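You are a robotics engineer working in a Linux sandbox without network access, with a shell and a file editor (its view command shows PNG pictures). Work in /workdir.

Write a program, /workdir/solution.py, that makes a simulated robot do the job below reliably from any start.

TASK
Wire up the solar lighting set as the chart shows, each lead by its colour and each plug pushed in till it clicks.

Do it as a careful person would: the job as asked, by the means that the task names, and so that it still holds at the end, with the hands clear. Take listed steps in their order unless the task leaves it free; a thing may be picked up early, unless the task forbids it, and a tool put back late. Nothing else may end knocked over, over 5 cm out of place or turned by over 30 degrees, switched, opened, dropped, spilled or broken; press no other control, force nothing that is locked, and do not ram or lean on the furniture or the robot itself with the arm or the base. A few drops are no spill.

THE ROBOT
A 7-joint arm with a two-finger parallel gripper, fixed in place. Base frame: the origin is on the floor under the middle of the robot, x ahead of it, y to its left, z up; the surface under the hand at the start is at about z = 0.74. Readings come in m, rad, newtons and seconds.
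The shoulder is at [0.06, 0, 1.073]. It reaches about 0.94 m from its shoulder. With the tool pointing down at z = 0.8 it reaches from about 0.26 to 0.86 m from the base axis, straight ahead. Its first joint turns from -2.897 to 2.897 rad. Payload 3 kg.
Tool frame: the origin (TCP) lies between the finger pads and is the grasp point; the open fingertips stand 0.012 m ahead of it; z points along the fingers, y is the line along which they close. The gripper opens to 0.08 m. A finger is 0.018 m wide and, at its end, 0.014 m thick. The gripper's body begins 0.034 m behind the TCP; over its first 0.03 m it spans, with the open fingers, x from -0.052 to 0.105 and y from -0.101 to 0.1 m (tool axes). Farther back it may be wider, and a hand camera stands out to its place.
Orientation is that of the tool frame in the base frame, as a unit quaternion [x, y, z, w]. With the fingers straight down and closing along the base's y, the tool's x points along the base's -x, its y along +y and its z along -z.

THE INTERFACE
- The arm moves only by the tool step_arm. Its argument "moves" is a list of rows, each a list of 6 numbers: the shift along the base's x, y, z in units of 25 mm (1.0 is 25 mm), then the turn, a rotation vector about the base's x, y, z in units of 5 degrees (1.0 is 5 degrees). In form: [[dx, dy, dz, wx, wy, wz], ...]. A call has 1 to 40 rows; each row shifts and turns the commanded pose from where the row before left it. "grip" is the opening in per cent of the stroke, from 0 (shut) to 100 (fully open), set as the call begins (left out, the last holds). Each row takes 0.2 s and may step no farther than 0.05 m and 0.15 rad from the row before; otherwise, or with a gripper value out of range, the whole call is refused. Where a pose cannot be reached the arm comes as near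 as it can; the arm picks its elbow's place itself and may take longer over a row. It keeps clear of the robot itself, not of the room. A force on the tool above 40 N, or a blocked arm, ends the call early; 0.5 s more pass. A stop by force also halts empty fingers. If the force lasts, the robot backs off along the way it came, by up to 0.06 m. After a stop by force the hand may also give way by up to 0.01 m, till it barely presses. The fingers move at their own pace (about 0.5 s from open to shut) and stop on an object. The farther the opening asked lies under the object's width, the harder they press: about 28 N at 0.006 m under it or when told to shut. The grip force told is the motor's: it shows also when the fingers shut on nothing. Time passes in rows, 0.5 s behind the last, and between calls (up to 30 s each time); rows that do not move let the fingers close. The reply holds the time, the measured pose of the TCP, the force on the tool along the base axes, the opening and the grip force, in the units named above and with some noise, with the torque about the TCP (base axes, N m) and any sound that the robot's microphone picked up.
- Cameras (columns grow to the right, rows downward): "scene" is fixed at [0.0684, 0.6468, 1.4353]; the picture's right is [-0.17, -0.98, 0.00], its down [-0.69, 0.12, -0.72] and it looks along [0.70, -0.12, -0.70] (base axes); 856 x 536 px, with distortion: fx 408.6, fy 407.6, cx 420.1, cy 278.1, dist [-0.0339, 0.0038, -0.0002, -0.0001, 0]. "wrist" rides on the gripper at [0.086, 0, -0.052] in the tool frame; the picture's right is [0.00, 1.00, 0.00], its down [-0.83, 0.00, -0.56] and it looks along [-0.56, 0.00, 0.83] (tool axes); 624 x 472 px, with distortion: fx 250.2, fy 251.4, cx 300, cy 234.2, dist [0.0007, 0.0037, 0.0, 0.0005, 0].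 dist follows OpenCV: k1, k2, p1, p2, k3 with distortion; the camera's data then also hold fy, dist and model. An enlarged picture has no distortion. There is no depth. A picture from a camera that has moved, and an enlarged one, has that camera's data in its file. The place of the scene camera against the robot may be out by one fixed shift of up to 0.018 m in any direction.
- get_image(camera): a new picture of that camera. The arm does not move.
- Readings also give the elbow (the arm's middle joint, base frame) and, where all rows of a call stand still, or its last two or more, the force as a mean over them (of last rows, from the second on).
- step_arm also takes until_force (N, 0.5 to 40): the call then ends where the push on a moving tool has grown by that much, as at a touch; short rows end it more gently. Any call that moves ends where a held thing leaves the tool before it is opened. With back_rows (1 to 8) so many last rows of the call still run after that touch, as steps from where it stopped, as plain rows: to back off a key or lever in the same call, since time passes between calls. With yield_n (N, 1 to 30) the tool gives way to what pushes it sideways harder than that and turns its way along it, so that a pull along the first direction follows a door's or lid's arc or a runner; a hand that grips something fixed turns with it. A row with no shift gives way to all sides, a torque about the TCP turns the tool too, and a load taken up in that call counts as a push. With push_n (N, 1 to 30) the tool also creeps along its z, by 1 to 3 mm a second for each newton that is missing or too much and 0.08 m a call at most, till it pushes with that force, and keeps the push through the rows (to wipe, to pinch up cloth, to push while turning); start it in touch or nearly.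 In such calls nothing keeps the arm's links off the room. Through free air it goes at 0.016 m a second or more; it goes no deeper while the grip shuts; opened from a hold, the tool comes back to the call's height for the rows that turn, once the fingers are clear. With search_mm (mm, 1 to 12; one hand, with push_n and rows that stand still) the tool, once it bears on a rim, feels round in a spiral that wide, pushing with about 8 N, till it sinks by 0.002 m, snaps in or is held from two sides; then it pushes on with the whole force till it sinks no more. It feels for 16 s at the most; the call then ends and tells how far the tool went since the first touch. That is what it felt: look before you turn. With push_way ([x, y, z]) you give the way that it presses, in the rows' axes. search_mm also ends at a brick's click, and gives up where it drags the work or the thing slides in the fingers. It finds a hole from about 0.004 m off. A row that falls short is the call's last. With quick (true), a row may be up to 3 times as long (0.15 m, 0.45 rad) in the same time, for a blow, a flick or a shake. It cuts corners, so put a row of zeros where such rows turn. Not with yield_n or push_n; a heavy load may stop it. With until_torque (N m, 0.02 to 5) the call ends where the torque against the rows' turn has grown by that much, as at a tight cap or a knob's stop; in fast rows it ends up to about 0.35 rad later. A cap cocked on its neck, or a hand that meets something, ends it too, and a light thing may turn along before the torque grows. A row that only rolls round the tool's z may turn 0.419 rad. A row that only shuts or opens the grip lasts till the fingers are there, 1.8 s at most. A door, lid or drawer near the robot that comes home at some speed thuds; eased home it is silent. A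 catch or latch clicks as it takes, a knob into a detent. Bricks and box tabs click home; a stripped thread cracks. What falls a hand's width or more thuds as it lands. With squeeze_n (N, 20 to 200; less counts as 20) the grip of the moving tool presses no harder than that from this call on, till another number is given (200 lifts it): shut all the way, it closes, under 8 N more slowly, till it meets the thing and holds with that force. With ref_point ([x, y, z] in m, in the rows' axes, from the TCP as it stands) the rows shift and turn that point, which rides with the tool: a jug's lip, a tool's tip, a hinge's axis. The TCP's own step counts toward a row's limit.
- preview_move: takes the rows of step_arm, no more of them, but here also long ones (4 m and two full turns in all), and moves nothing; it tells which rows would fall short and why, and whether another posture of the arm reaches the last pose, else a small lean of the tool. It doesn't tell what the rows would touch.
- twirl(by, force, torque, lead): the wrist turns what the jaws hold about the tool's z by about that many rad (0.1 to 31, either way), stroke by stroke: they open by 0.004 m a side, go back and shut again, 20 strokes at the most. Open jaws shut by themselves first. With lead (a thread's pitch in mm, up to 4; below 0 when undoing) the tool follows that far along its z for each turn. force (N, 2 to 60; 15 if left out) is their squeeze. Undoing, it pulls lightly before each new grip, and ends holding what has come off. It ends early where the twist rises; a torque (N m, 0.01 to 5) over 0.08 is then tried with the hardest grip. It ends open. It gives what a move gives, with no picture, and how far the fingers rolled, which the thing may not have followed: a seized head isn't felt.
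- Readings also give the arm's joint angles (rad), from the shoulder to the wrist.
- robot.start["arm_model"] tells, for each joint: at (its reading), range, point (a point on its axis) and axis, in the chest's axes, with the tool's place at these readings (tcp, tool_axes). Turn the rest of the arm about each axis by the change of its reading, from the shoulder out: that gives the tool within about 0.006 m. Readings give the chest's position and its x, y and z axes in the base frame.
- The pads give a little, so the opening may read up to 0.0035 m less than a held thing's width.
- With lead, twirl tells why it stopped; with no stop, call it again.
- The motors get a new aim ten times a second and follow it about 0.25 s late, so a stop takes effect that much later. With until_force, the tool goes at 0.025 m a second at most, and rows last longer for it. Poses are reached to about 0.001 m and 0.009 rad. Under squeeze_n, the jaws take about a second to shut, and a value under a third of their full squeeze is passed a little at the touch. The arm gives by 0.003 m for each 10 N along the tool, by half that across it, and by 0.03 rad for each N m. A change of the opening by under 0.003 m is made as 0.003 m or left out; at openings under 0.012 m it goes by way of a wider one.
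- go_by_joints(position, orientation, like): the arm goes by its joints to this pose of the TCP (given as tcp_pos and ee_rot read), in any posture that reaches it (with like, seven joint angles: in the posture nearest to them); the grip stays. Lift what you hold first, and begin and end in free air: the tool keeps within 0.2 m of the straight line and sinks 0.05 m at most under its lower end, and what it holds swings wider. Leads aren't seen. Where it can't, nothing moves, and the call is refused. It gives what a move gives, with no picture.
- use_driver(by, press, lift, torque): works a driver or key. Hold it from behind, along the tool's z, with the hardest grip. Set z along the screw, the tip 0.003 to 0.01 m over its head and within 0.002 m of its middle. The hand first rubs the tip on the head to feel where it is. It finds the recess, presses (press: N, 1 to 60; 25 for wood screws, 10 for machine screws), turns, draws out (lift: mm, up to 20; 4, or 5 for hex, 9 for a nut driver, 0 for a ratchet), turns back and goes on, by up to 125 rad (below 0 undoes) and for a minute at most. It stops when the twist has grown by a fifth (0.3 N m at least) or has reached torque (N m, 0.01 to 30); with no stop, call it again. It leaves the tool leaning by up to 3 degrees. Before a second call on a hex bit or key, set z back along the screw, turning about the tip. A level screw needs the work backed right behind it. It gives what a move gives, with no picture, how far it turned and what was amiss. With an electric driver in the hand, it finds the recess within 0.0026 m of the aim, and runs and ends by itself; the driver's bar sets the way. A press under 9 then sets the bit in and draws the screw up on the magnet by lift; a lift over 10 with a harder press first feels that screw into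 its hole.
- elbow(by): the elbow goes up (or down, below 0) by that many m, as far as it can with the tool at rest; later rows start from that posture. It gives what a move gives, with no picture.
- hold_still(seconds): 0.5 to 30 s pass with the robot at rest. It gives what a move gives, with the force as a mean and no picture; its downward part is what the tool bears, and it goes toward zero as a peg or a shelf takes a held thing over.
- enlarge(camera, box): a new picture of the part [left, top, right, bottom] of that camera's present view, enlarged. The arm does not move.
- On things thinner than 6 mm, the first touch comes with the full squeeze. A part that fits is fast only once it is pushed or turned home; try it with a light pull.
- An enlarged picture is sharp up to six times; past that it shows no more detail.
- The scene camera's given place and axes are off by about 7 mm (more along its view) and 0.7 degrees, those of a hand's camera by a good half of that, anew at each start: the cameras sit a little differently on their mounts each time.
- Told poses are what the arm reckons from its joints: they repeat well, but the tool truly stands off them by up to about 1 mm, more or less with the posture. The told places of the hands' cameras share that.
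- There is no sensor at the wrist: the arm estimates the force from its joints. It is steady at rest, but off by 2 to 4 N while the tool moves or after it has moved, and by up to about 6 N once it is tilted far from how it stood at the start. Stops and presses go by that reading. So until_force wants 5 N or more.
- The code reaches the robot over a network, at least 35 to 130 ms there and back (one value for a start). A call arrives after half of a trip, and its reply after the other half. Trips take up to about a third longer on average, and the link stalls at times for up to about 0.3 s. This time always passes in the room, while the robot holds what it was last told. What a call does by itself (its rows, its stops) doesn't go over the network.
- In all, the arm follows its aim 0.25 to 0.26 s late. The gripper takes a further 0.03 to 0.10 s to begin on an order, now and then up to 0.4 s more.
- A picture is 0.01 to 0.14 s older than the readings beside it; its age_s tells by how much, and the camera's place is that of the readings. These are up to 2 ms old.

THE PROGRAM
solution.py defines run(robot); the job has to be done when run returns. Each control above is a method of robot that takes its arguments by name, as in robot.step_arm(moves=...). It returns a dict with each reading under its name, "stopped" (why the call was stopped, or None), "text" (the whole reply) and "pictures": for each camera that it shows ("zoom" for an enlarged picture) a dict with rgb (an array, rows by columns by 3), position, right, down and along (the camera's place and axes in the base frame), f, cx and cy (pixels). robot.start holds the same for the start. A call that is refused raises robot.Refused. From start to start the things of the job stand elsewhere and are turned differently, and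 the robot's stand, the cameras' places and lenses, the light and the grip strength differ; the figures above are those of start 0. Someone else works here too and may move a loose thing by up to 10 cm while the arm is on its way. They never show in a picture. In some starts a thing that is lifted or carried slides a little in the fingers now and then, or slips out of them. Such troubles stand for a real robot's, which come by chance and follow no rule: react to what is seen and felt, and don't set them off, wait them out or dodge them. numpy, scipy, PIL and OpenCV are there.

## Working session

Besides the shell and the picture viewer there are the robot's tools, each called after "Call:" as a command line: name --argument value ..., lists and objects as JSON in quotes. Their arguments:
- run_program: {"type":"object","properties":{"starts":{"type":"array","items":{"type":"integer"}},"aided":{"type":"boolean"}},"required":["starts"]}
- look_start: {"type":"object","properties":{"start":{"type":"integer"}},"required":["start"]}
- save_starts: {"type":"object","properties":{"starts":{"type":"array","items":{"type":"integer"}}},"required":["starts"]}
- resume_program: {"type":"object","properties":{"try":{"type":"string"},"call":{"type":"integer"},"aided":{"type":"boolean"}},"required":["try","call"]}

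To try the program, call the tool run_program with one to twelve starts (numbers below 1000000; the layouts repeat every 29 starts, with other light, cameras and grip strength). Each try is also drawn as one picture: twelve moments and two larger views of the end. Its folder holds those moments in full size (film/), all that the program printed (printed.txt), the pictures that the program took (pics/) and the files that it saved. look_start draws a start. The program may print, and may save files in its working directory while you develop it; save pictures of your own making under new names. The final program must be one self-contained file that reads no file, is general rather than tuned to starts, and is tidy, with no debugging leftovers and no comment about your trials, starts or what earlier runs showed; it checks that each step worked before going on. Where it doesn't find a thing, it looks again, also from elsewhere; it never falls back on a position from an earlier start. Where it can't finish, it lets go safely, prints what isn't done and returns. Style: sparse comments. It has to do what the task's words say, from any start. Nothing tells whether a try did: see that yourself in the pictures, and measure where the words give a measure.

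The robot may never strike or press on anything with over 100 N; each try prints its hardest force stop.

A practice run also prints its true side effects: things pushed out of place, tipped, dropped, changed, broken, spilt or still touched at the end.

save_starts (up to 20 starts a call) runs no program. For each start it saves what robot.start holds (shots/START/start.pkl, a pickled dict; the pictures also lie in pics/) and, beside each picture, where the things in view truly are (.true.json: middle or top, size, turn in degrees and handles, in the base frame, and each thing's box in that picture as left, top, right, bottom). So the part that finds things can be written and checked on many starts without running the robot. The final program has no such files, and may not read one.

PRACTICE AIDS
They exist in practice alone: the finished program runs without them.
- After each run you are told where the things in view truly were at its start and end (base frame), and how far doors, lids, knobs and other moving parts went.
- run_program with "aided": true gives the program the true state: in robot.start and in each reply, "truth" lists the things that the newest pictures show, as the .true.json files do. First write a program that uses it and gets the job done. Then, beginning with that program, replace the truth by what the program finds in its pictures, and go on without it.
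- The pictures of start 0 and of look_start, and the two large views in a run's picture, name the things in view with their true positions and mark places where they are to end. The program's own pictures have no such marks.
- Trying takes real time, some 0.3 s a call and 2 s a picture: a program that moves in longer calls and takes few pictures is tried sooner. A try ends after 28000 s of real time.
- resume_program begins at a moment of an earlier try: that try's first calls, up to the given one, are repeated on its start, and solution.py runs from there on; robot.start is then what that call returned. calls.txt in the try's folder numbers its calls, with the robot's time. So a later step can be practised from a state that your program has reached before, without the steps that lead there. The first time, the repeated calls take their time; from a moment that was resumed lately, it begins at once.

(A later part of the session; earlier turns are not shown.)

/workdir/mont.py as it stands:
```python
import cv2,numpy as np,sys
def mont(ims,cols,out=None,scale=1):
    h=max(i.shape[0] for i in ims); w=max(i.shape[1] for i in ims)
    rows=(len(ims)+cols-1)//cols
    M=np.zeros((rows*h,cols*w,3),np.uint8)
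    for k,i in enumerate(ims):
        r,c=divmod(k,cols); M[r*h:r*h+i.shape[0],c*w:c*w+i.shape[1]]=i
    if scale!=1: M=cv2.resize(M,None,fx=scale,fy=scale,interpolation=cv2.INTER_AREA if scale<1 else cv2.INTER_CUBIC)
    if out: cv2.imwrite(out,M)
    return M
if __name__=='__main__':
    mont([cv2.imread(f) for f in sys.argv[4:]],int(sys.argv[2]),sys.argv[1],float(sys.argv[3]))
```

View /workdir/tmp/w20.png

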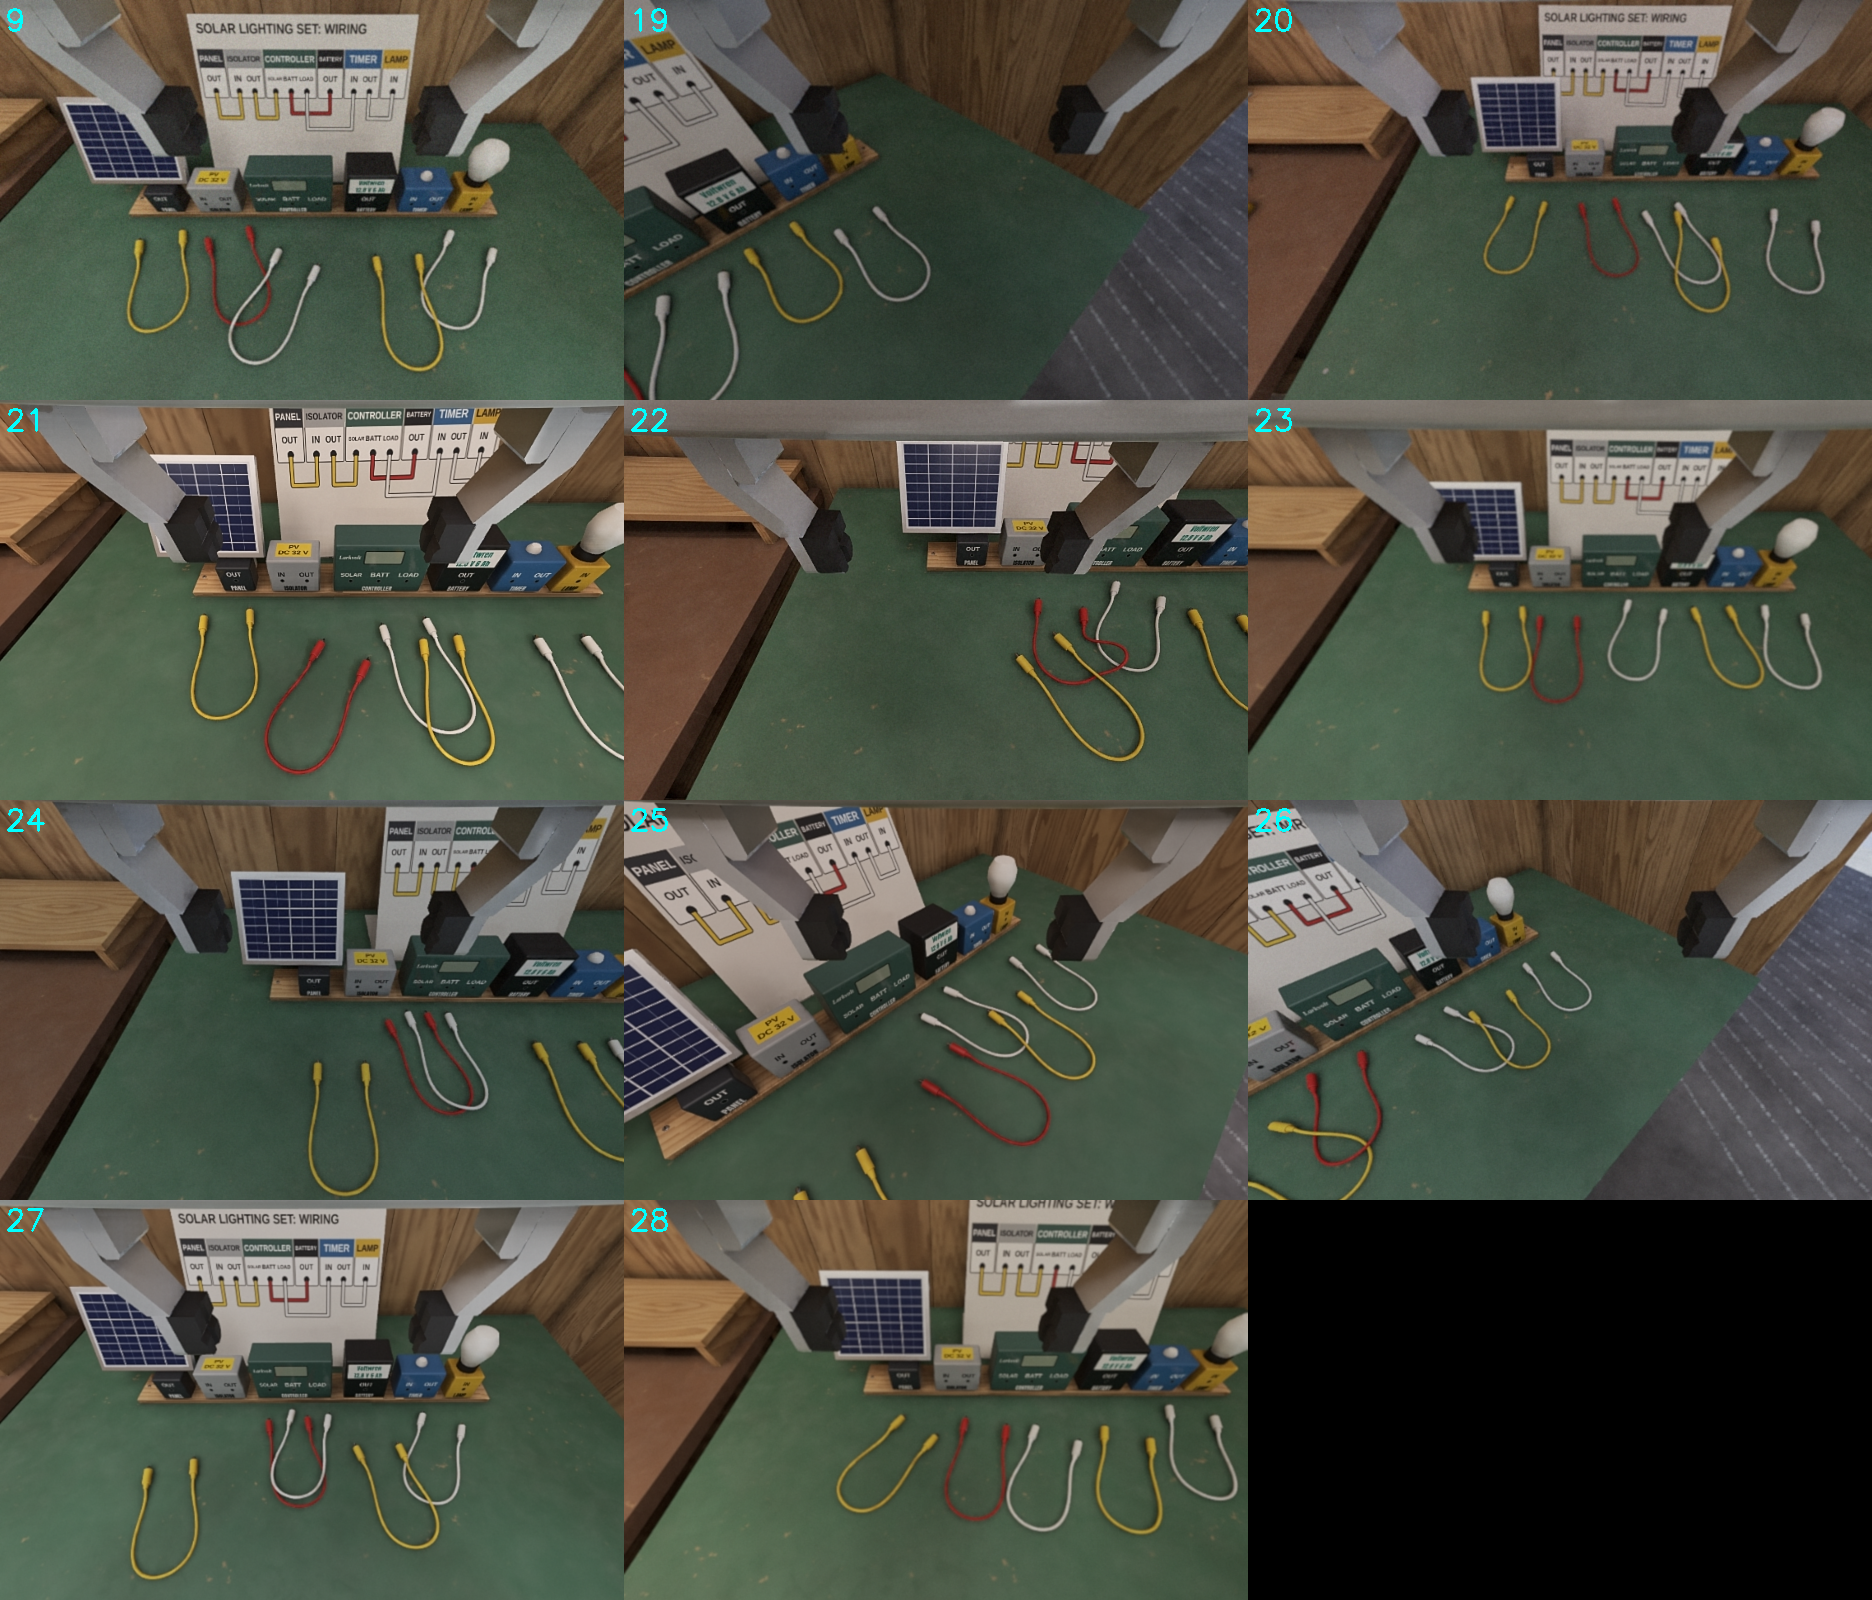

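```bash
cd /workdir; cat > lib0.py <<'E'
import numpy as np, pickle, time
from scipy.spatial.transform import Rotation as Rot
def toolR(yaw=0., tilt=0., flip=False):
    R=np.array([[-1,0,0],[0,1,0],[0,0,-1.]])
    if flip: R=R@Rot.from_euler('z',np.pi).as_matrix()
    return Rot.from_euler('z',yaw).as_matrix()@Rot.from_euler('y',-tilt).as_matrix()@R
class Arm:
    def __init__(s,robot):
        s.r=robot; s.last=robot.start
        s.p=np.array(s.last['tcp_pos']); s.R=Rot.from_quat(s.last['ee_rot']).as_matrix(); s.n=0
    def rows(s,p,R,step=.04,turn=.12):
        d=np.array(p)-s.p; w=Rot.from_matrix(R@s.R.T).as_rotvec()
        n=int(max(1,np.ceil(np.linalg.norm(d)/step),np.ceil(np.linalg.norm(w)/turn)))
        return [list(map(float,np.r_[d/n/.025,w/n/np.radians(5)]))]*n
    def go(s,p,R=None,step=.04,turn=.12,**k):
        if R is None: R=s.R
        rows=s.rows(p,R,step,turn)
        for i in range(0,len(rows),40):
            t=time.time()
            s.last=s.r.step_arm(moves=rows[i:i+40],**k)
        s.p=np.array(p,float); s.R=R
        print('GO',np.round(p,4),'->',s.last['tcp_pos'],s.last['ee_rot'],s.last['ft_force'],s.last['gripper_width'],s.last['stopped'],list(s.last.get('pictures',{})),'%.1f'%(time.time()-t))
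        return s.last
    def save(s,rep,name):
        d={k:v for k,v in rep.items()}
        d['pictures']={c:dict(v) for c,v in rep['pictures'].items()}
        pickle.dump(d,open(name+'.pkl','wb'))
    def pic(s,name,cam='wrist',box=None):
        t=time.time()
        rep=s.r.get_image(camera=cam) if box is None else s.r.enlarge(camera=cam,box=[int(b) for b in box])
        rep=dict(rep); rep['tool']=(s.last['tcp_pos'],s.last['ee_rot'],s.last['gripper_width'])
        s.save(rep,name)
        print('PIC',name,'%.1f'%(time.time()-t),{c:(v['rgb'].shape,v['f'],v['cx'],v['cy']) for c,v in rep['pictures'].items()})
        return rep
E
cat > e1.py <<'E'
def run(robot):
    a=Arm(robot)
    r=a.go([.6,0.,.92],toolR())
    print(r['text']); print(r.keys())
    r=a.pic('a0'); print(r['text']); print(r.keys())
    r=a.pic('a0z',box=[150,180,450,400]); print(r['text']); print({k:v for k,v in r['pictures']['zoom'].items() if k!='rgb'})
    a.pic('s0','scene')
    a.pic('s0z','scene',[470,90,780,300])
    for i,y in enumerate([.15,.05,-.05,-.15,-.25]):
        a.go([.65,y,.86],toolR(0,.3))
        a.pic('b%d'%i)
        a.pic('b%dz'%i,box=[190,130,410,300])
    a.pic('s1z','scene',[600,100,856,320])
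E
cat lib0.py e1.py > solution.py
```

```text
(no output)
```

Call:
run_program --starts '[0]' --aided true

```text
start 0: the program ran to its end; ended at 11 s after 21 calls; force stops 0; side effects: none; picture: runs/004_start0/film.png
truly, at the start (base frame, m): yellow lead middle [0.515, -0.214, 0.743]; yellow plug middle [0.61, -0.155, 0.746], turned -78.0 degrees; yellow plug middle [0.626, -0.233, 0.746], turned -79.0 degrees; yellow lead middle [0.526, 0.265, 0.743]; yellow plug middle [0.634, 0.297, 0.746], turned -95.0 degrees; yellow plug middle [0.628, 0.217, 0.746], turned -95.0 degrees; red lead middle [0.526, 0.118, 0.743]; red plug middle [0.639, 0.117, 0.746], turned -112.0 degrees; red plug middle [0.609, 0.042, 0.746], turned -112.0 degrees; white lead middle [0.486, -0.28, 0.745]; white plug middle [0.596, -0.295, 0.747], turned -118.0 degrees; white plug middle [0.562, -0.366, 0.746], turned -121.0 degrees; white lead middle [0.565, -0.107, 0.743]; white plug middle [0.662, -0.064, 0.746], turned -79.0 degrees; white plug middle [0.678, -0.142, 0.746], turned -79.0 degrees
truly, at the end (base frame, m): yellow lead middle [0.515, -0.214, 0.743]; yellow plug middle [0.61, -0.155, 0.746], turned -78.0 degrees; yellow plug middle [0.626, -0.233, 0.746], turned -79.0 degrees; yellow lead middle [0.526, 0.265, 0.743]; yellow plug middle [0.634, 0.297, 0.746], turned -95.0 degrees; yellow plug middle [0.628, 0.217, 0.746], turned -95.0 degrees; red lead middle [0.526, 0.118, 0.743]; red plug middle [0.639, 0.117, 0.746], turned -112.0 degrees; red plug middle [0.609, 0.042, 0.746], turned -112.0 degrees; white lead middle [0.486, -0.28, 0.745]; white plug middle [0.596, -0.295, 0.747], turned -118.0 degrees; white plug middle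 [0.562, -0.366, 0.746], turned -121.0 degrees; white lead middle [0.565, -0.107, 0.743]; white plug middle [0.662, -0.064, 0.746], turned -79.0 degrees; white plug middle [0.678, -0.142, 0.746], turned -79.0 degrees; wiring chart middle [0.952, -0.046, 0.873], turned -88.0 degrees
02, 0.9197]
ee_rot: [-0.001, 1.0, 0.001, -0.002]
ft_force: [-0.3, -0.9, 0.0]
wrist_torque: [-0.07, -0.05, -0.13]
gripper_width: 0.0799
grasp_force: 0.0
joint angles: [0.222, 0.199, -0.223, 2.246, 0.068, 0.707, -0.051]
elbow: [0.2021, 0.013, 1.367]
joints allow a turn about the tool's z of: [2.793, -3.665]
chest position: [-0.0, 0.0001, 1.0732]
chest axes: [[1.0, 0.0, 0.0001], [0.0, 1.0, 0.0], [-0.0001, 0.0, 1.0]]
dict_keys(['stopped', 'text', 't', 'tcp_pos', 'ee_rot', 'ft_force', 'wrist_torque', 'gripper_width', 'grasp_force', 'joint angles', 'elbow', "joints allow a turn about the tool's z of", 'chest position', 'chest axes', 'truth', 'pictures'])
PIC a0 1.3 {'wrist': ((472, 624, 3), 250.2, 300.0, 234.2)}
taken
dict_keys(['stopped', 'text', 'taken', 'truth', 'pictures', 'tool'])
PIC a0z 1.1 {'zoom': ((471, 624, 3), 520.8, 312.2, 120.0)}
2.08 times; it has an f, cx and cy of its own
{'position': array([ 5.140e-01, -5.000e-04,  9.696e-01]), 'right': array([-0.0019,  1.    , -0.0017]), 'down': array([0.8273, 0.0026, 0.5617]), 'along': array([ 5.617e-01, -3.000e-04, -8.273e-01]), 'f': 520.8, 'cx': 312.2, 'cy': 120.0, 'age_s': 0.032}
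PIC s0 1.2 {'scene': ((536, 856, 3), 408.6, 420.1, 278.1)}
PIC s0z 1.1 {'zoom': ((537, 856, 3), 1009.8, -93.0, 480.8)}
GO [0.65 0.15 0.86] -> [0.6496, 0.1499, 0.8596] [-0.001, 0.989, 0.001, 0.149] [1.3, -1.7, -0.4] 0.0799 None [] 1.2
PIC b0 1.1 {'wrist': ((472, 624, 3), 250.2, 300.0, 234.2)}
PIC b0z 0.8 {'zoom': ((471, 624, 3), 696.5, 312.1, 288.7)}
GO [0.65 0.05 0.86] -> [0.65, 0.0515, 0.8599] [-0.002, 0.989, 0.001, 0.15] [2.2, -1.8, -0.2] 0.0799 None [] 0.9
PIC b1 1.0 {'wrist': ((472, 624, 3), 250.2, 300.0, 234.2)}
PIC b1z 0.8 {'zoom': ((471, 624, 3), 696.5, 312.1, 288.7)}
GO [ 0.65 -0.05  0.86] -> [0.6494, -0.0499, 0.8598] [-0.002, 0.989, 0.001, 0.15] [2.6, -0.9, -2.2] 0.0799 None [] 0.8
PIC b2 1.0 {'wrist': ((472, 624, 3), 250.2, 300.0, 234.2)}
PIC b2z 1.1 {'zoom': ((471, 624, 3), 696.5, 312.1, 288.7)}
GO [ 0.65 -0.15  0.86] -> [0.6499, -0.1485, 0.8594] [-0.002, 0.989, 0.001, 0.149] [1.3, -1.1, -2.2] 0.0799 None [] 0.9
PIC b3 1.0 {'wrist': ((472, 624, 3), 250.2, 300.0, 234.2)}
PIC b3z 0.8 {'zoom': ((471, 624, 3), 696.5, 312.1, 288.7)}
GO [ 0.65 -0.25  0.86] -> [0.6496, -0.2488, 0.8591] [-0.002, 0.989, 0.001, 0.149] [2.4, -1.2, -1.0] 0.0799 None [] 0.9
PIC b4 1.0 {'wrist': ((472, 624, 3), 250.2, 300.0, 234.2)}
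PIC b4z 0.8 {'zoom': ((471, 624, 3), 696.5, 312.1, 288.7)}
PIC s1z 1.2 {'zoom': ((537, 856, 3), 954.1, -238.5, 434.4)}
```

```bash
cd /workdir; ls -R runs/004_start0 | head -100; cat runs/004_start0/calls.txt | head -5; python3 - <<'E'
import pickle,cv2,glob
from mont import mont
D='runs/004_start0/'
f=glob.glob(D+'**/a0.pkl',recursive=True)[0][:-6]
def L(n):
    d=pickle.load(open(f+n+'.pkl','rb')); c,p=list(d['pictures'].items())[0]
    i=p['rgb'][...,::-1]
    return i if n[0]=='s' else i[::-1,::-1]
mont([L(n) for n in ['a0','a0z','b0','b0z','b1z','b2z','b3z','b4z','b2']],3,'tmp/a.png')
mont([L(n) for n in ['s0z','s1z']],2,'tmp/b.png')
E
```

```text
runs/004_start0:
a0.pkl
a0z.pkl
b0.pkl
b0z.pkl
b1.pkl
b1z.pkl
b2.pkl
b2z.pkl
b3.pkl
b3z.pkl
b4.pkl
b4z.pkl
calls.txt
film
film.png
pics
printed.txt
s0.pkl
s0z.pkl
s1z.pkl
solution.py

runs/004_start0/film:
00_0s.png
01_0s.png
02_3s.png
03_3s.png
04_3s.png
05_3s.png
06_8s.png
07_8s.png
08_8s.png
09_8s.png
10_11s.png
11_11s.png

runs/004_start0/pics:
000_scene.json
000_scene.png
000_wrist.json
000_wrist.png
002_wrist.json
002_wrist.png
003_zoom.json
003_zoom.png
004_scene.json
004_scene.png
005_zoom.json
005_zoom.png
007_wrist.json
007_wrist.png
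008_zoom.json
008_zoom.png
010_wrist.json
010_wrist.png
011_zoom.json
011_zoom.png
013_wrist.json
013_wrist.png
015_zoom.json
015_zoom.png
017_wrist.json
017_wrist.png
018_zoom.json
018_zoom.png
020_wrist.json
020_wrist.png
021_zoom.json
021_zoom.png
022_zoom.json
022_zoom.png
1 2.2 s step_arm
2 2.3 s get_image
3 2.5 s enlarge
4 2.6 s get_image
5 2.8 s enlarge
```

View /workdir/tmp/a.png

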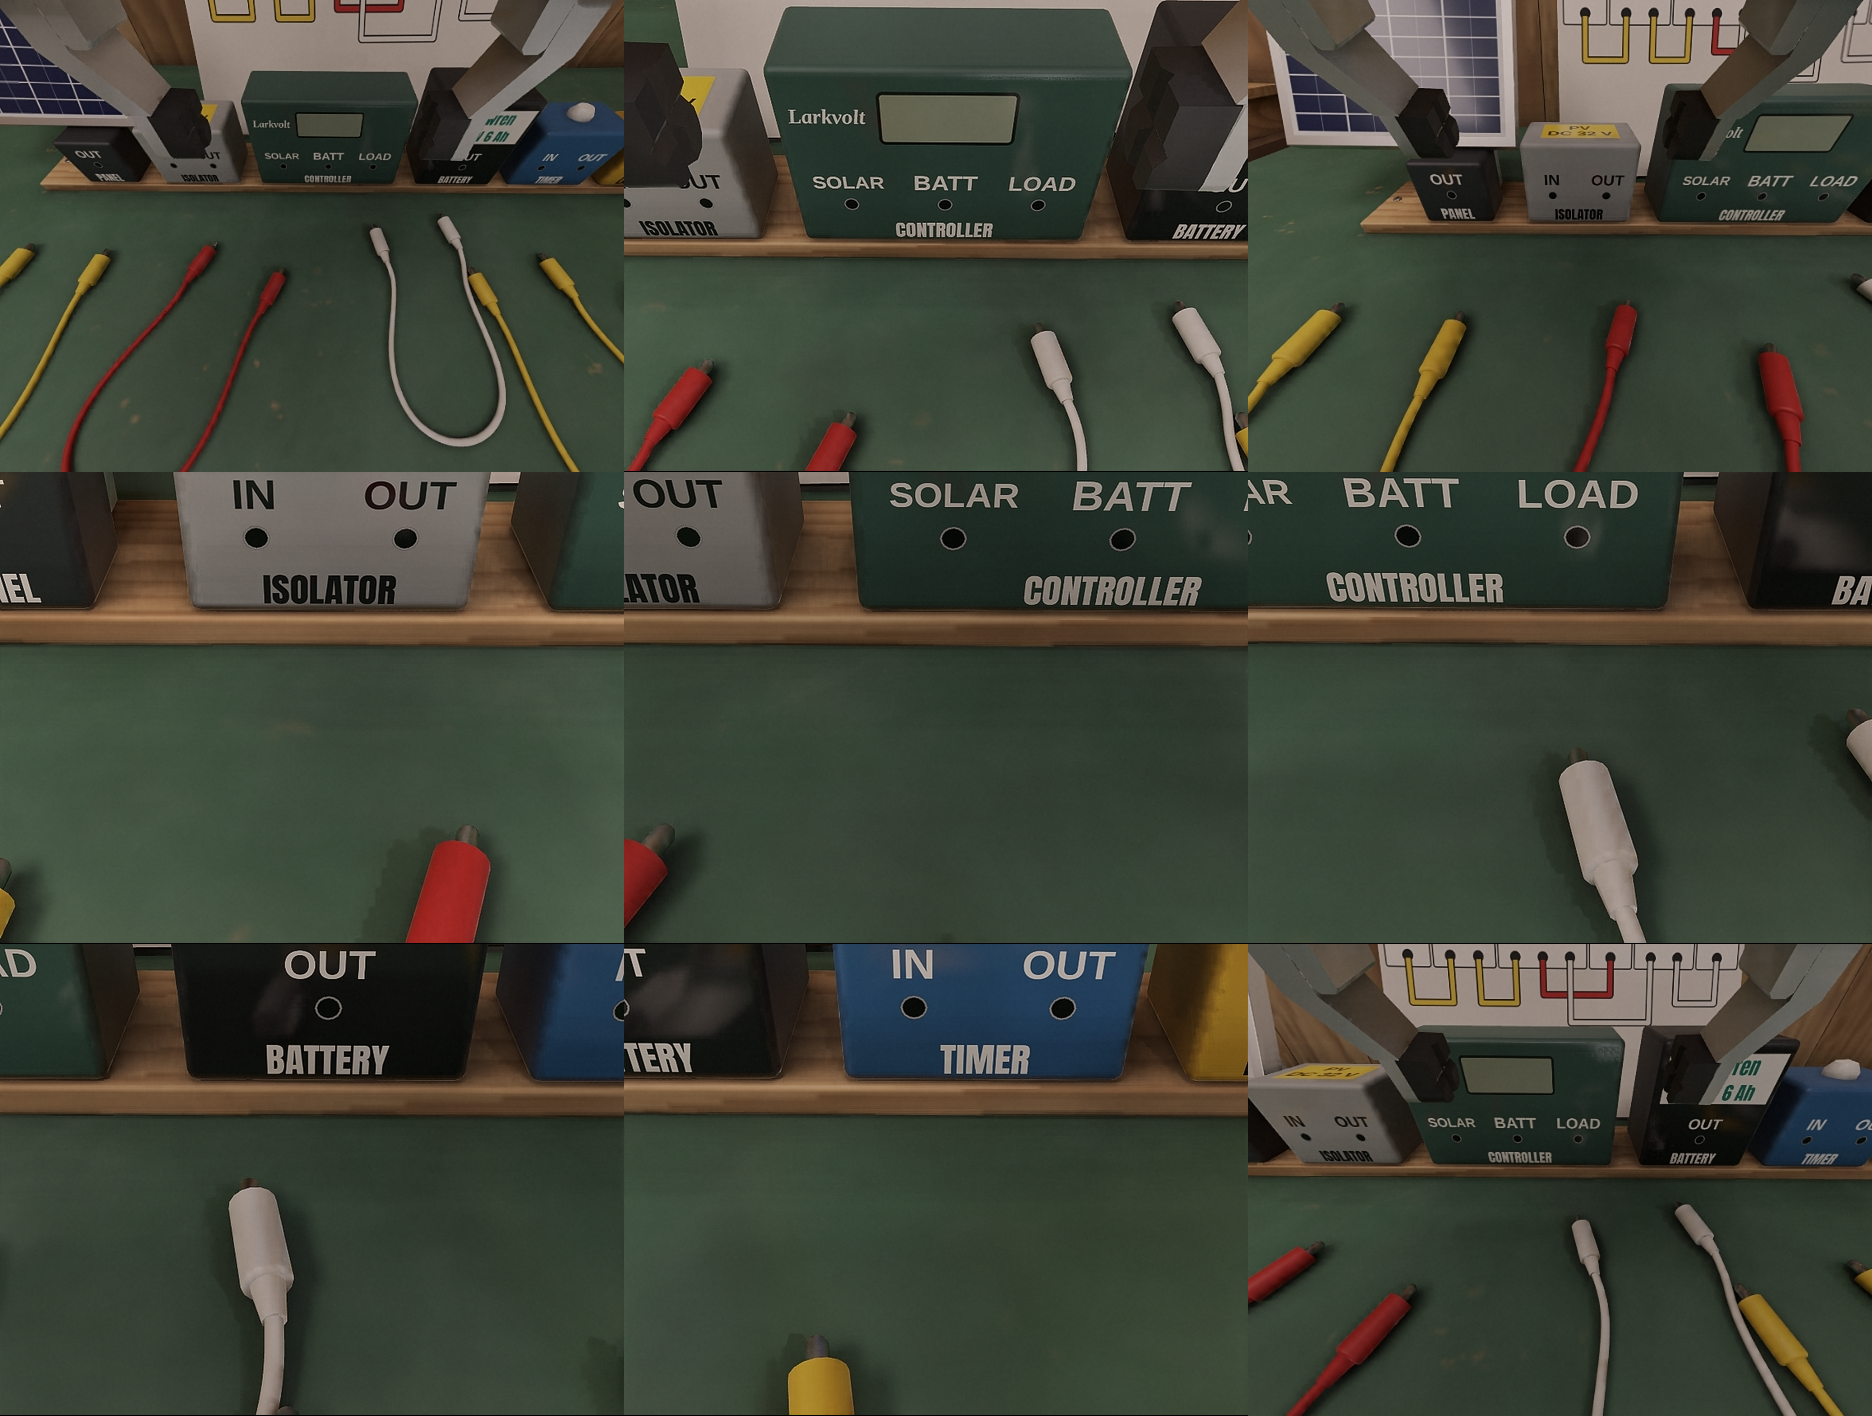

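View /workdir/tmp/b.png

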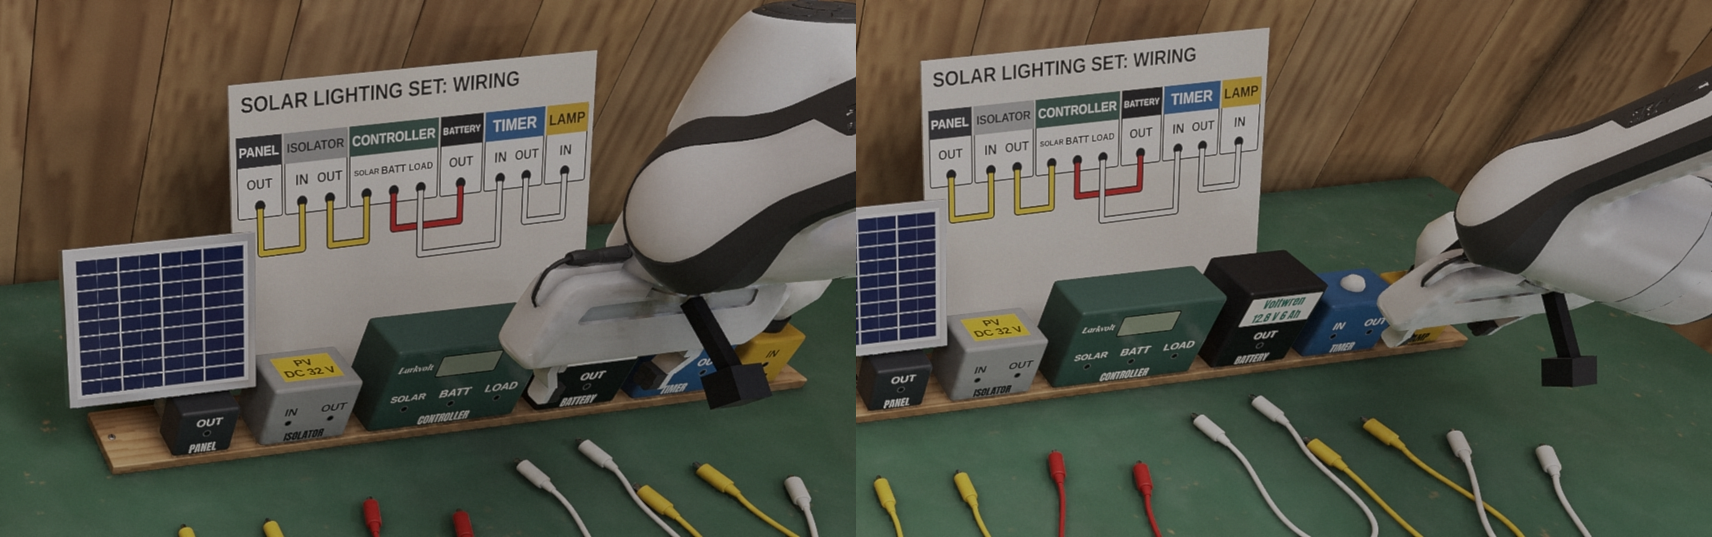

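```bash
cd /workdir; cat > cam.py <<'E'
import numpy as np,cv2,pickle
def load(f):
    d=pickle.load(open(f,'rb')); c,p=list(d['pictures'].items())[0]; return p,d
def KR(p):
    K=np.array([[p['f'],0,p['cx']],[0,p.get('fy',p['f']),p['cy']],[0,0,1]])
    R=np.array([p['right'],p['down'],p['along']],float)
    return K,R,np.array(p['position'],float),np.array(p.get('dist',np.zeros(5)),float)
def ray(p,uv):
    K,R,c,d=KR(p); x=cv2.undistortPoints(np.array(uv,float).reshape(-1,1,2),K,d).reshape(-1,2)
    v=np.c_[x,np.ones(len(x))]@R; return c,v/np.linalg.norm(v,axis=1,keepdims=True)
def proj(p,X):
    K,R,c,d=KR(p); Y=(np.array(X,float).reshape(-1,3)-c)@R.T
    x=Y[:,:2]/Y[:,2:]; r2=(x**2).sum(1,keepdims=True)
    xd=x*(1+d[0]*r2+d[1]*r2**2)+np.c_[2*d[2]*x[:,0]*x[:,1]+d[3]*(r2[:,0]+2*x[:,0]**2),d[2]*(r2[:,0]+2*x[:,1]**2)+2*d[3]*x[:,0]*x[:,1]]
    return xd*[K[0,0],K[1,1]]+K[:2,2]
def tri(obs):
    A=np.zeros((3,3));b=np.zeros(3)
    for p,uv in obs:
        c,v=ray(p,uv); M=np.eye(3)-np.outer(v[0],v[0]); A+=M;b+=M@c
    return np.linalg.solve(A,b)
def rect(p,o,u,v,w,h,res):
    I,J=np.meshgrid(np.arange(w),np.arange(h))
    X=np.array(o)+res*(I[...,None]*np.array(u)+J[...,None]*np.array(v))
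    uv=proj(p,X).reshape(h,w,2).astype(np.float32)
    return cv2.remap(p['rgb'],uv[...,0],uv[...,1],cv2.INTER_LINEAR)
E
python3 - <<'E'
from cam import *
D='runs/004_start0/'
P={n:load(D+n+'.pkl')[0] for n in ['a0','a0z','b0','b0z','b1z','b2z','b3z','b4z','b2','b1','b3','b4']}
def F(n,x,y,c,r):
    p=P[n];h,w=p['rgb'].shape[:2]; return p,[w-1-(x-624*c),h-1-(y-472*r)]
print('isoOUT',tri([F('b0z',405,538,0,1),F('b1z',688,536,1,1)]))
print('BATT',tri([F('b1z',1122,539,1,1),F('b2z',1408,536,2,1),F('a0z',945,205,1,0)]))
print('SOLAR',tri([F('b1z',953,538,1,1),F('a0z',852,204,1,0)]))
print('LOAD',tri([F('b2z',1577,537,2,1),F('a0z',1038,205,1,0)]))
print('bat',tri([F('b3z',328,1008,0,2),F('a0z',1224,206,1,0)]))
ims=[]
for n in ['b0','b1','b2','b3','b4']:
    i=rect(P[n],[.7515,.30,.93],[0,-1,0],[0,0,-1],1800,600,1/3000)[...,::-1].copy()
    for z in np.arange(.74,.93,.02):
        y=int((.93-z)*3000); cv2.line(i,(0,y),(1800,y),(0,255,255),1); cv2.putText(i,'%.2f'%z,(0,y),0,.5,(0,255,255))
    for yy in np.arange(-.28,.3,.02):
        x=int((.3-yy)*3000); cv2.line(i,(x,590),(x,600),(0,255,255),1); cv2.putText(i,'%.2f'%yy,(x-20,585),0,.4,(0,255,255))
    ims.append(i)
cv2.imwrite('tmp/a.png',np.vstack([ims[0],ims[2],ims[4]]))
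E
```

```text
isoOUT [0.73406386 0.12246314 0.78101619]
BATT [ 0.73674203 -0.00566085  0.77977653]
SOLAR [0.74105518 0.04476179 0.77732716]
LOAD [ 0.73919756 -0.05621723  0.77844398]
bat [ 0.73538861 -0.15567293  0.78105395]
```

View /workdir/tmp/a.png

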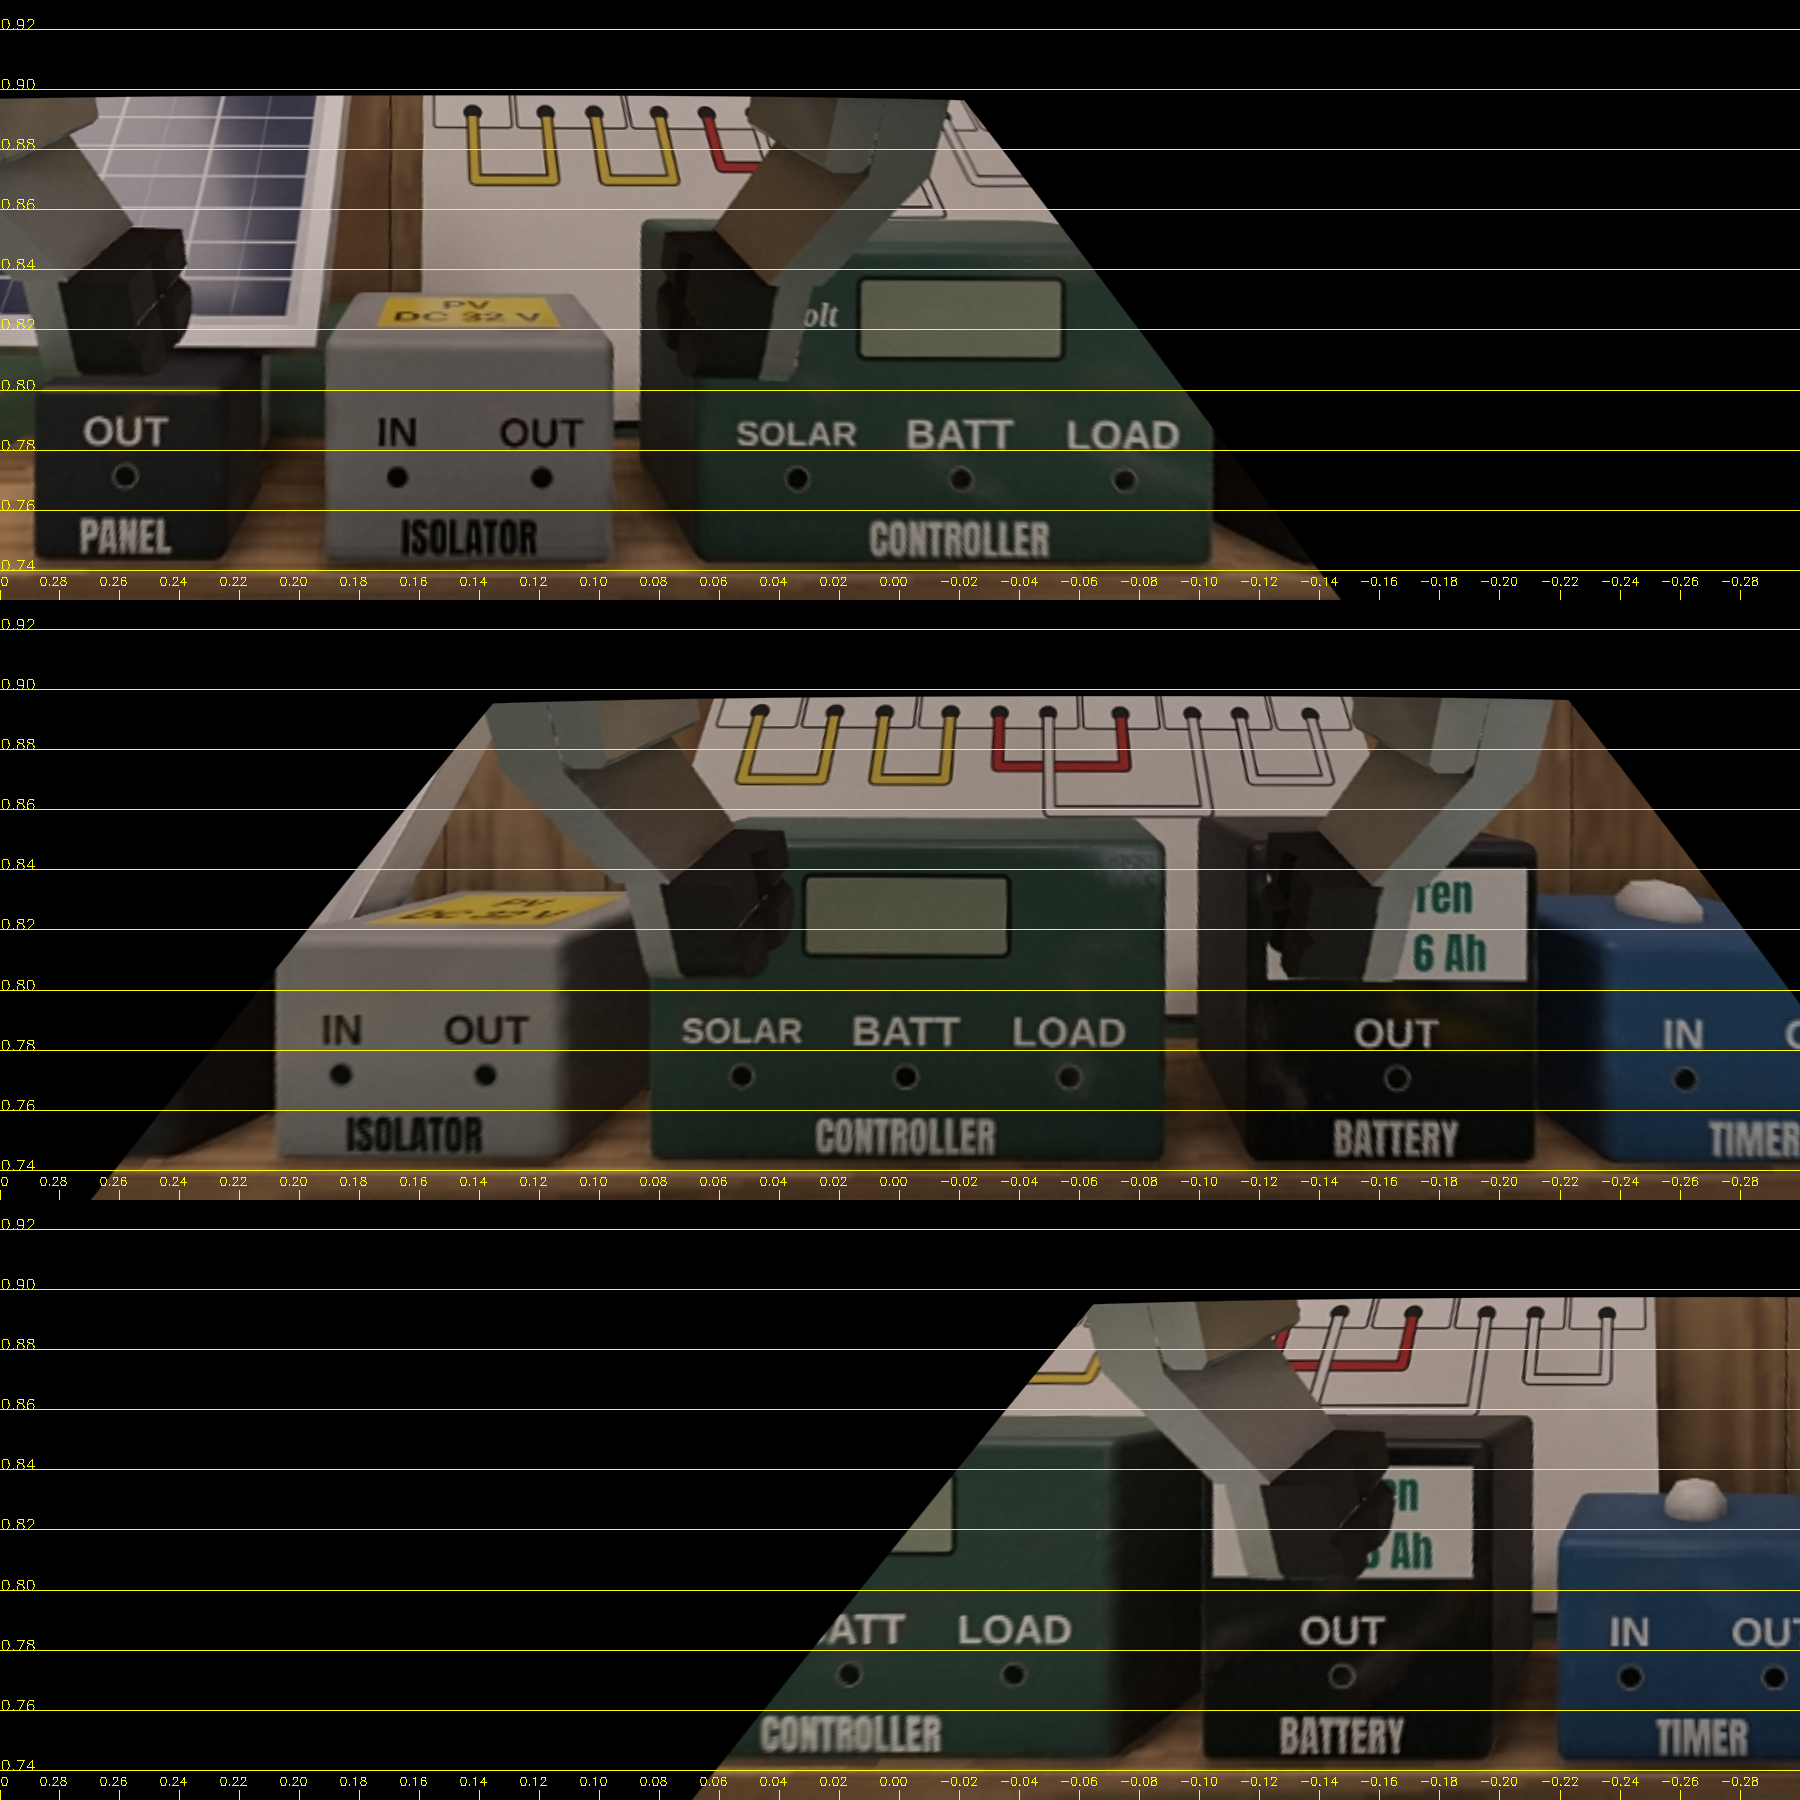

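```bash
cd /workdir; cat >> lib0.py <<'E'
def campose(p,R):
    c=p+R@np.array([.086,0,-.052]); A=R@np.array([[0,1,0],[-.8265,0,-.563],[-.563,0,.8265]]).T
    return c,A
def boxaround(p,R,X,zoom):
    c,A=campose(p,R); y=(np.array(X)-c)@A
    u=300+250.2*y[0]/y[2]; v=234.2+251.4*y[1]/y[2]
    w,h=624/zoom,472/zoom
    l=np.clip(u-w/2,0,624-w); t=np.clip(v-h/2,0,472-h)
    return [round(l),round(t),round(l+w),round(t+h)]
E
cat > e2.py <<'E'
def run(robot):
    a=Arm(robot)
    S=np.array([.737,-.005,.779])
    a.go([.6,0.,.92],toolR())
    k=0
    for (p,yaw,tilt,roll) in [([.66,0,.86],0,0,0),([.66,0,.86],0,.4,0),([.66,.06,.86],0,.4,0),([.66,-.06,.86],0,.4,0),([.62,-.06,.83],0,.4,0),([.62,.06,.86],-.5,.3,0),([.62,-.06,.86],.5,.3,0),
        ([.62,0,.86],.4,.3,0),([.62,0,.86],-.4,.3,0),([.63,0,.88],0,.3,.35),([.63,0,.88],0,.3,-.35),([.66,0,.92],0,-.2,0),([.66,0,.88],0,.7,0),([.66,0,.86],0,0,0)]:
        R=Rot.from_euler('x',roll).as_matrix()@toolR(yaw,tilt)
        a.go(p,R)
        if k==2: a.pic('pre',box=boxaround(a.p,R,S,2.4))
        a.last=robot.hold_still(seconds=.5); print(a.last['tcp_pos'],a.last['ee_rot'])
        a.pic('c%dz'%k,box=boxaround(a.p,R,S,2.4))
        if k in (1,3): a.pic('c%d'%k)
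        k+=1
    a.go([.5,0,.9],toolR())
    for g in (100,50,16,0):
        a.go([.5,0,.9],toolR(),grip=g); a.last=robot.hold_still(seconds=.5)
        a.pic('f%d'%g,box=[190,270,410,436] if g<60 else [130,240,470,472])
E
cat lib0.py e2.py > solution.py
```

```text
(no output)
```

Call:
run_program --starts '[0]'

```text
start 0: the program ran to its end; ended at 56 s after 59 calls; force stops 0; side effects: none; picture: runs/005_start0/film.png
truly, at the start (base frame, m): yellow lead middle [0.515, -0.214, 0.743]; yellow plug middle [0.61, -0.155, 0.746], turned -78.0 degrees; yellow plug middle [0.626, -0.233, 0.746], turned -79.0 degrees; yellow lead middle [0.526, 0.265, 0.743]; yellow plug middle [0.634, 0.297, 0.746], turned -95.0 degrees; yellow plug middle [0.628, 0.217, 0.746], turned -95.0 degrees; red lead middle [0.526, 0.118, 0.743]; red plug middle [0.639, 0.117, 0.746], turned -112.0 degrees; red plug middle [0.609, 0.042, 0.746], turned -112.0 degrees; white lead middle [0.486, -0.28, 0.745]; white plug middle [0.596, -0.295, 0.747], turned -118.0 degrees; white plug middle [0.562, -0.366, 0.746], turned -121.0 degrees; white lead middle [0.565, -0.107, 0.743]; white plug middle [0.662, -0.064, 0.746], turned -79.0 degrees; white plug middle [0.678, -0.142, 0.746], turned -79.0 degrees
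truly, at the end (base frame, m): yellow lead middle [0.515, -0.214, 0.743]; yellow plug middle [0.61, -0.155, 0.746], turned -78.0 degrees; yellow plug middle [0.626, -0.233, 0.746], turned -79.0 degrees; yellow lead middle [0.526, 0.265, 0.743]; yellow plug middle [0.634, 0.297, 0.746], turned -95.0 degrees; yellow plug middle [0.628, 0.217, 0.746], turned -95.0 degrees; red lead middle [0.526, 0.118, 0.743]; red plug middle [0.639, 0.117, 0.746], turned -112.0 degrees; red plug middle [0.609, 0.042, 0.746], turned -112.0 degrees; white lead middle [0.486, -0.28, 0.745]; white plug middle [0.596, -0.295, 0.747], turned -118.0 degrees; white plug middle [0.562, -0.366, 0.746], turned -121.0 degrees; white lead middle [0.565, -0.107, 0.743]; white plug middle [0.662, -0.064, 0.746], turned -79.0 degrees; white plug middle [0.678, -0.142, 0.746], turned -79.0 degrees
0.146] [1.5, -1.0, 0.1] 0.0799 None [] 1.3
[0.6202, -0.0594, 0.8592] [-0.243, 0.958, 0.038, 0.146]
PIC c6z 0.9 {'zoom': ((471, 624, 3), 600.7, 331.3, 90.4)}
GO [0.62 0.   0.86] -> [0.6198, 0.0006, 0.8597] [-0.196, 0.969, 0.028, 0.146] [1.1, -2.3, -1.0] 0.0799 None [] 0.7
[0.62, 0.0006, 0.8598] [-0.198, 0.969, 0.029, 0.147]
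PIC c7z 0.7 {'zoom': ((471, 624, 3), 600.7, 446.2, 116.6)}
GO [0.62 0.   0.86] -> [0.6201, 0.0003, 0.8601] [0.196, 0.969, -0.03, 0.145] [1.4, -0.6, -1.3] 0.0799 None [] 1.1
[0.6202, 0.0001, 0.8601] [0.195, 0.969, -0.03, 0.146]
PIC c8z 0.9 {'zoom': ((471, 624, 3), 601.2, 204.4, 111.7)}
GO [0.63 0.   0.88] -> [0.6298, 0.0001, 0.8797] [0.026, 0.974, 0.17, 0.148] [1.1, -2.2, -0.4] 0.0799 None [] 0.9
[0.6296, 0.0003, 0.8793] [0.026, 0.974, 0.17, 0.148]
PIC c9z 0.6 {'zoom': ((471, 624, 3), 600.7, 412.7, 144.1)}
GO [0.63 0.   0.88] -> [0.6303, 0.0009, 0.8795] [-0.028, 0.974, -0.173, 0.146] [3.5, -2.1, -2.0] 0.0799 None [] 1.0
[0.6301, 0.0008, 0.879] [-0.029, 0.974, -0.172, 0.145]
PIC c10z 0.8 {'zoom': ((471, 624, 3), 601.0, 235.5, 151.1)}
GO [0.66 0.   0.92] -> [0.6596, 0.0011, 0.9192] [-0.002, 0.995, 0.0, -0.101] [1.0, 0.1, -0.1] 0.0799 None [] 0.9
[0.6594, 0.0008, 0.9192] [-0.002, 0.995, -0.001, -0.101]
PIC c11z 0.7 {'zoom': ((471, 624, 3), 600.8, 324.2, 96.3)}
GO [0.66 0.   0.88] -> [0.6603, 0.001, 0.88] [0.002, 0.939, -0.001, 0.344] [3.1, -2.5, -3.7] 0.0799 None [] 1.2
[0.6604, 0.0007, 0.8793] [0.001, 0.939, 0.001, 0.343]
PIC c12z 0.9 {'zoom': ((471, 624, 3), 600.7, 326.6, 343.4)}
GO [0.66 0.   0.86] -> [0.6596, 0.0001, 0.8601] [-0.001, 1.0, 0.0, -0.002] [1.3, -0.3, 0.2] 0.0799 None [] 1.0
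[0.6597, 0.0005, 0.86] [-0.001, 1.0, 0.0, 0.0]
PIC c13z 0.7 {'zoom': ((471, 624, 3), 600.7, 326.6, 58.2)}
GO [0.5 0.  0.9] -> [0.4997, 0.0013, 0.8996] [-0.001, 1.0, 0.0, 0.002] [1.6, -1.1, -1.2] 0.0799 None [] 0.9
GO [0.5 0.  0.9] -> [0.4999, 0.0011, 0.8993] [-0.001, 1.0, 0.0, 0.0] [2.3, -0.5, -1.0] 0.0799 None [] 0.5
PIC f100 1.3 {'zoom': ((471, 624, 3), 459.6, 312.2, 24.5)}
GO [0.5 0.  0.9] -> [0.4999, 0.0011, 0.8994] [-0.001, 1.0, 0.0, 0.0] [2.3, -0.6, -1.0] 0.04 None [] 0.5
PIC f50 0.7 {'zoom': ((471, 624, 3), 709.9, 312.1, -99.4)}
GO [0.5 0.  0.9] -> [0.4999, 0.0011, 0.8994] [-0.001, 1.0, 0.0, 0.0] [2.2, -0.6, -1.1] 0.013 None [] 0.5
PIC f16 0.8 {'zoom': ((471, 624, 3), 709.9, 312.1, -99.4)}
GO [0.5 0.  0.9] -> [0.4999, 0.0011, 0.8994] [-0.001, 1.0, 0.0, 0.0] [2.3, -0.6, -1.1] 0.0 None [] 0.5
PIC f0 0.7 {'zoom': ((471, 624, 3), 709.9, 312.1, -99.4)}
```

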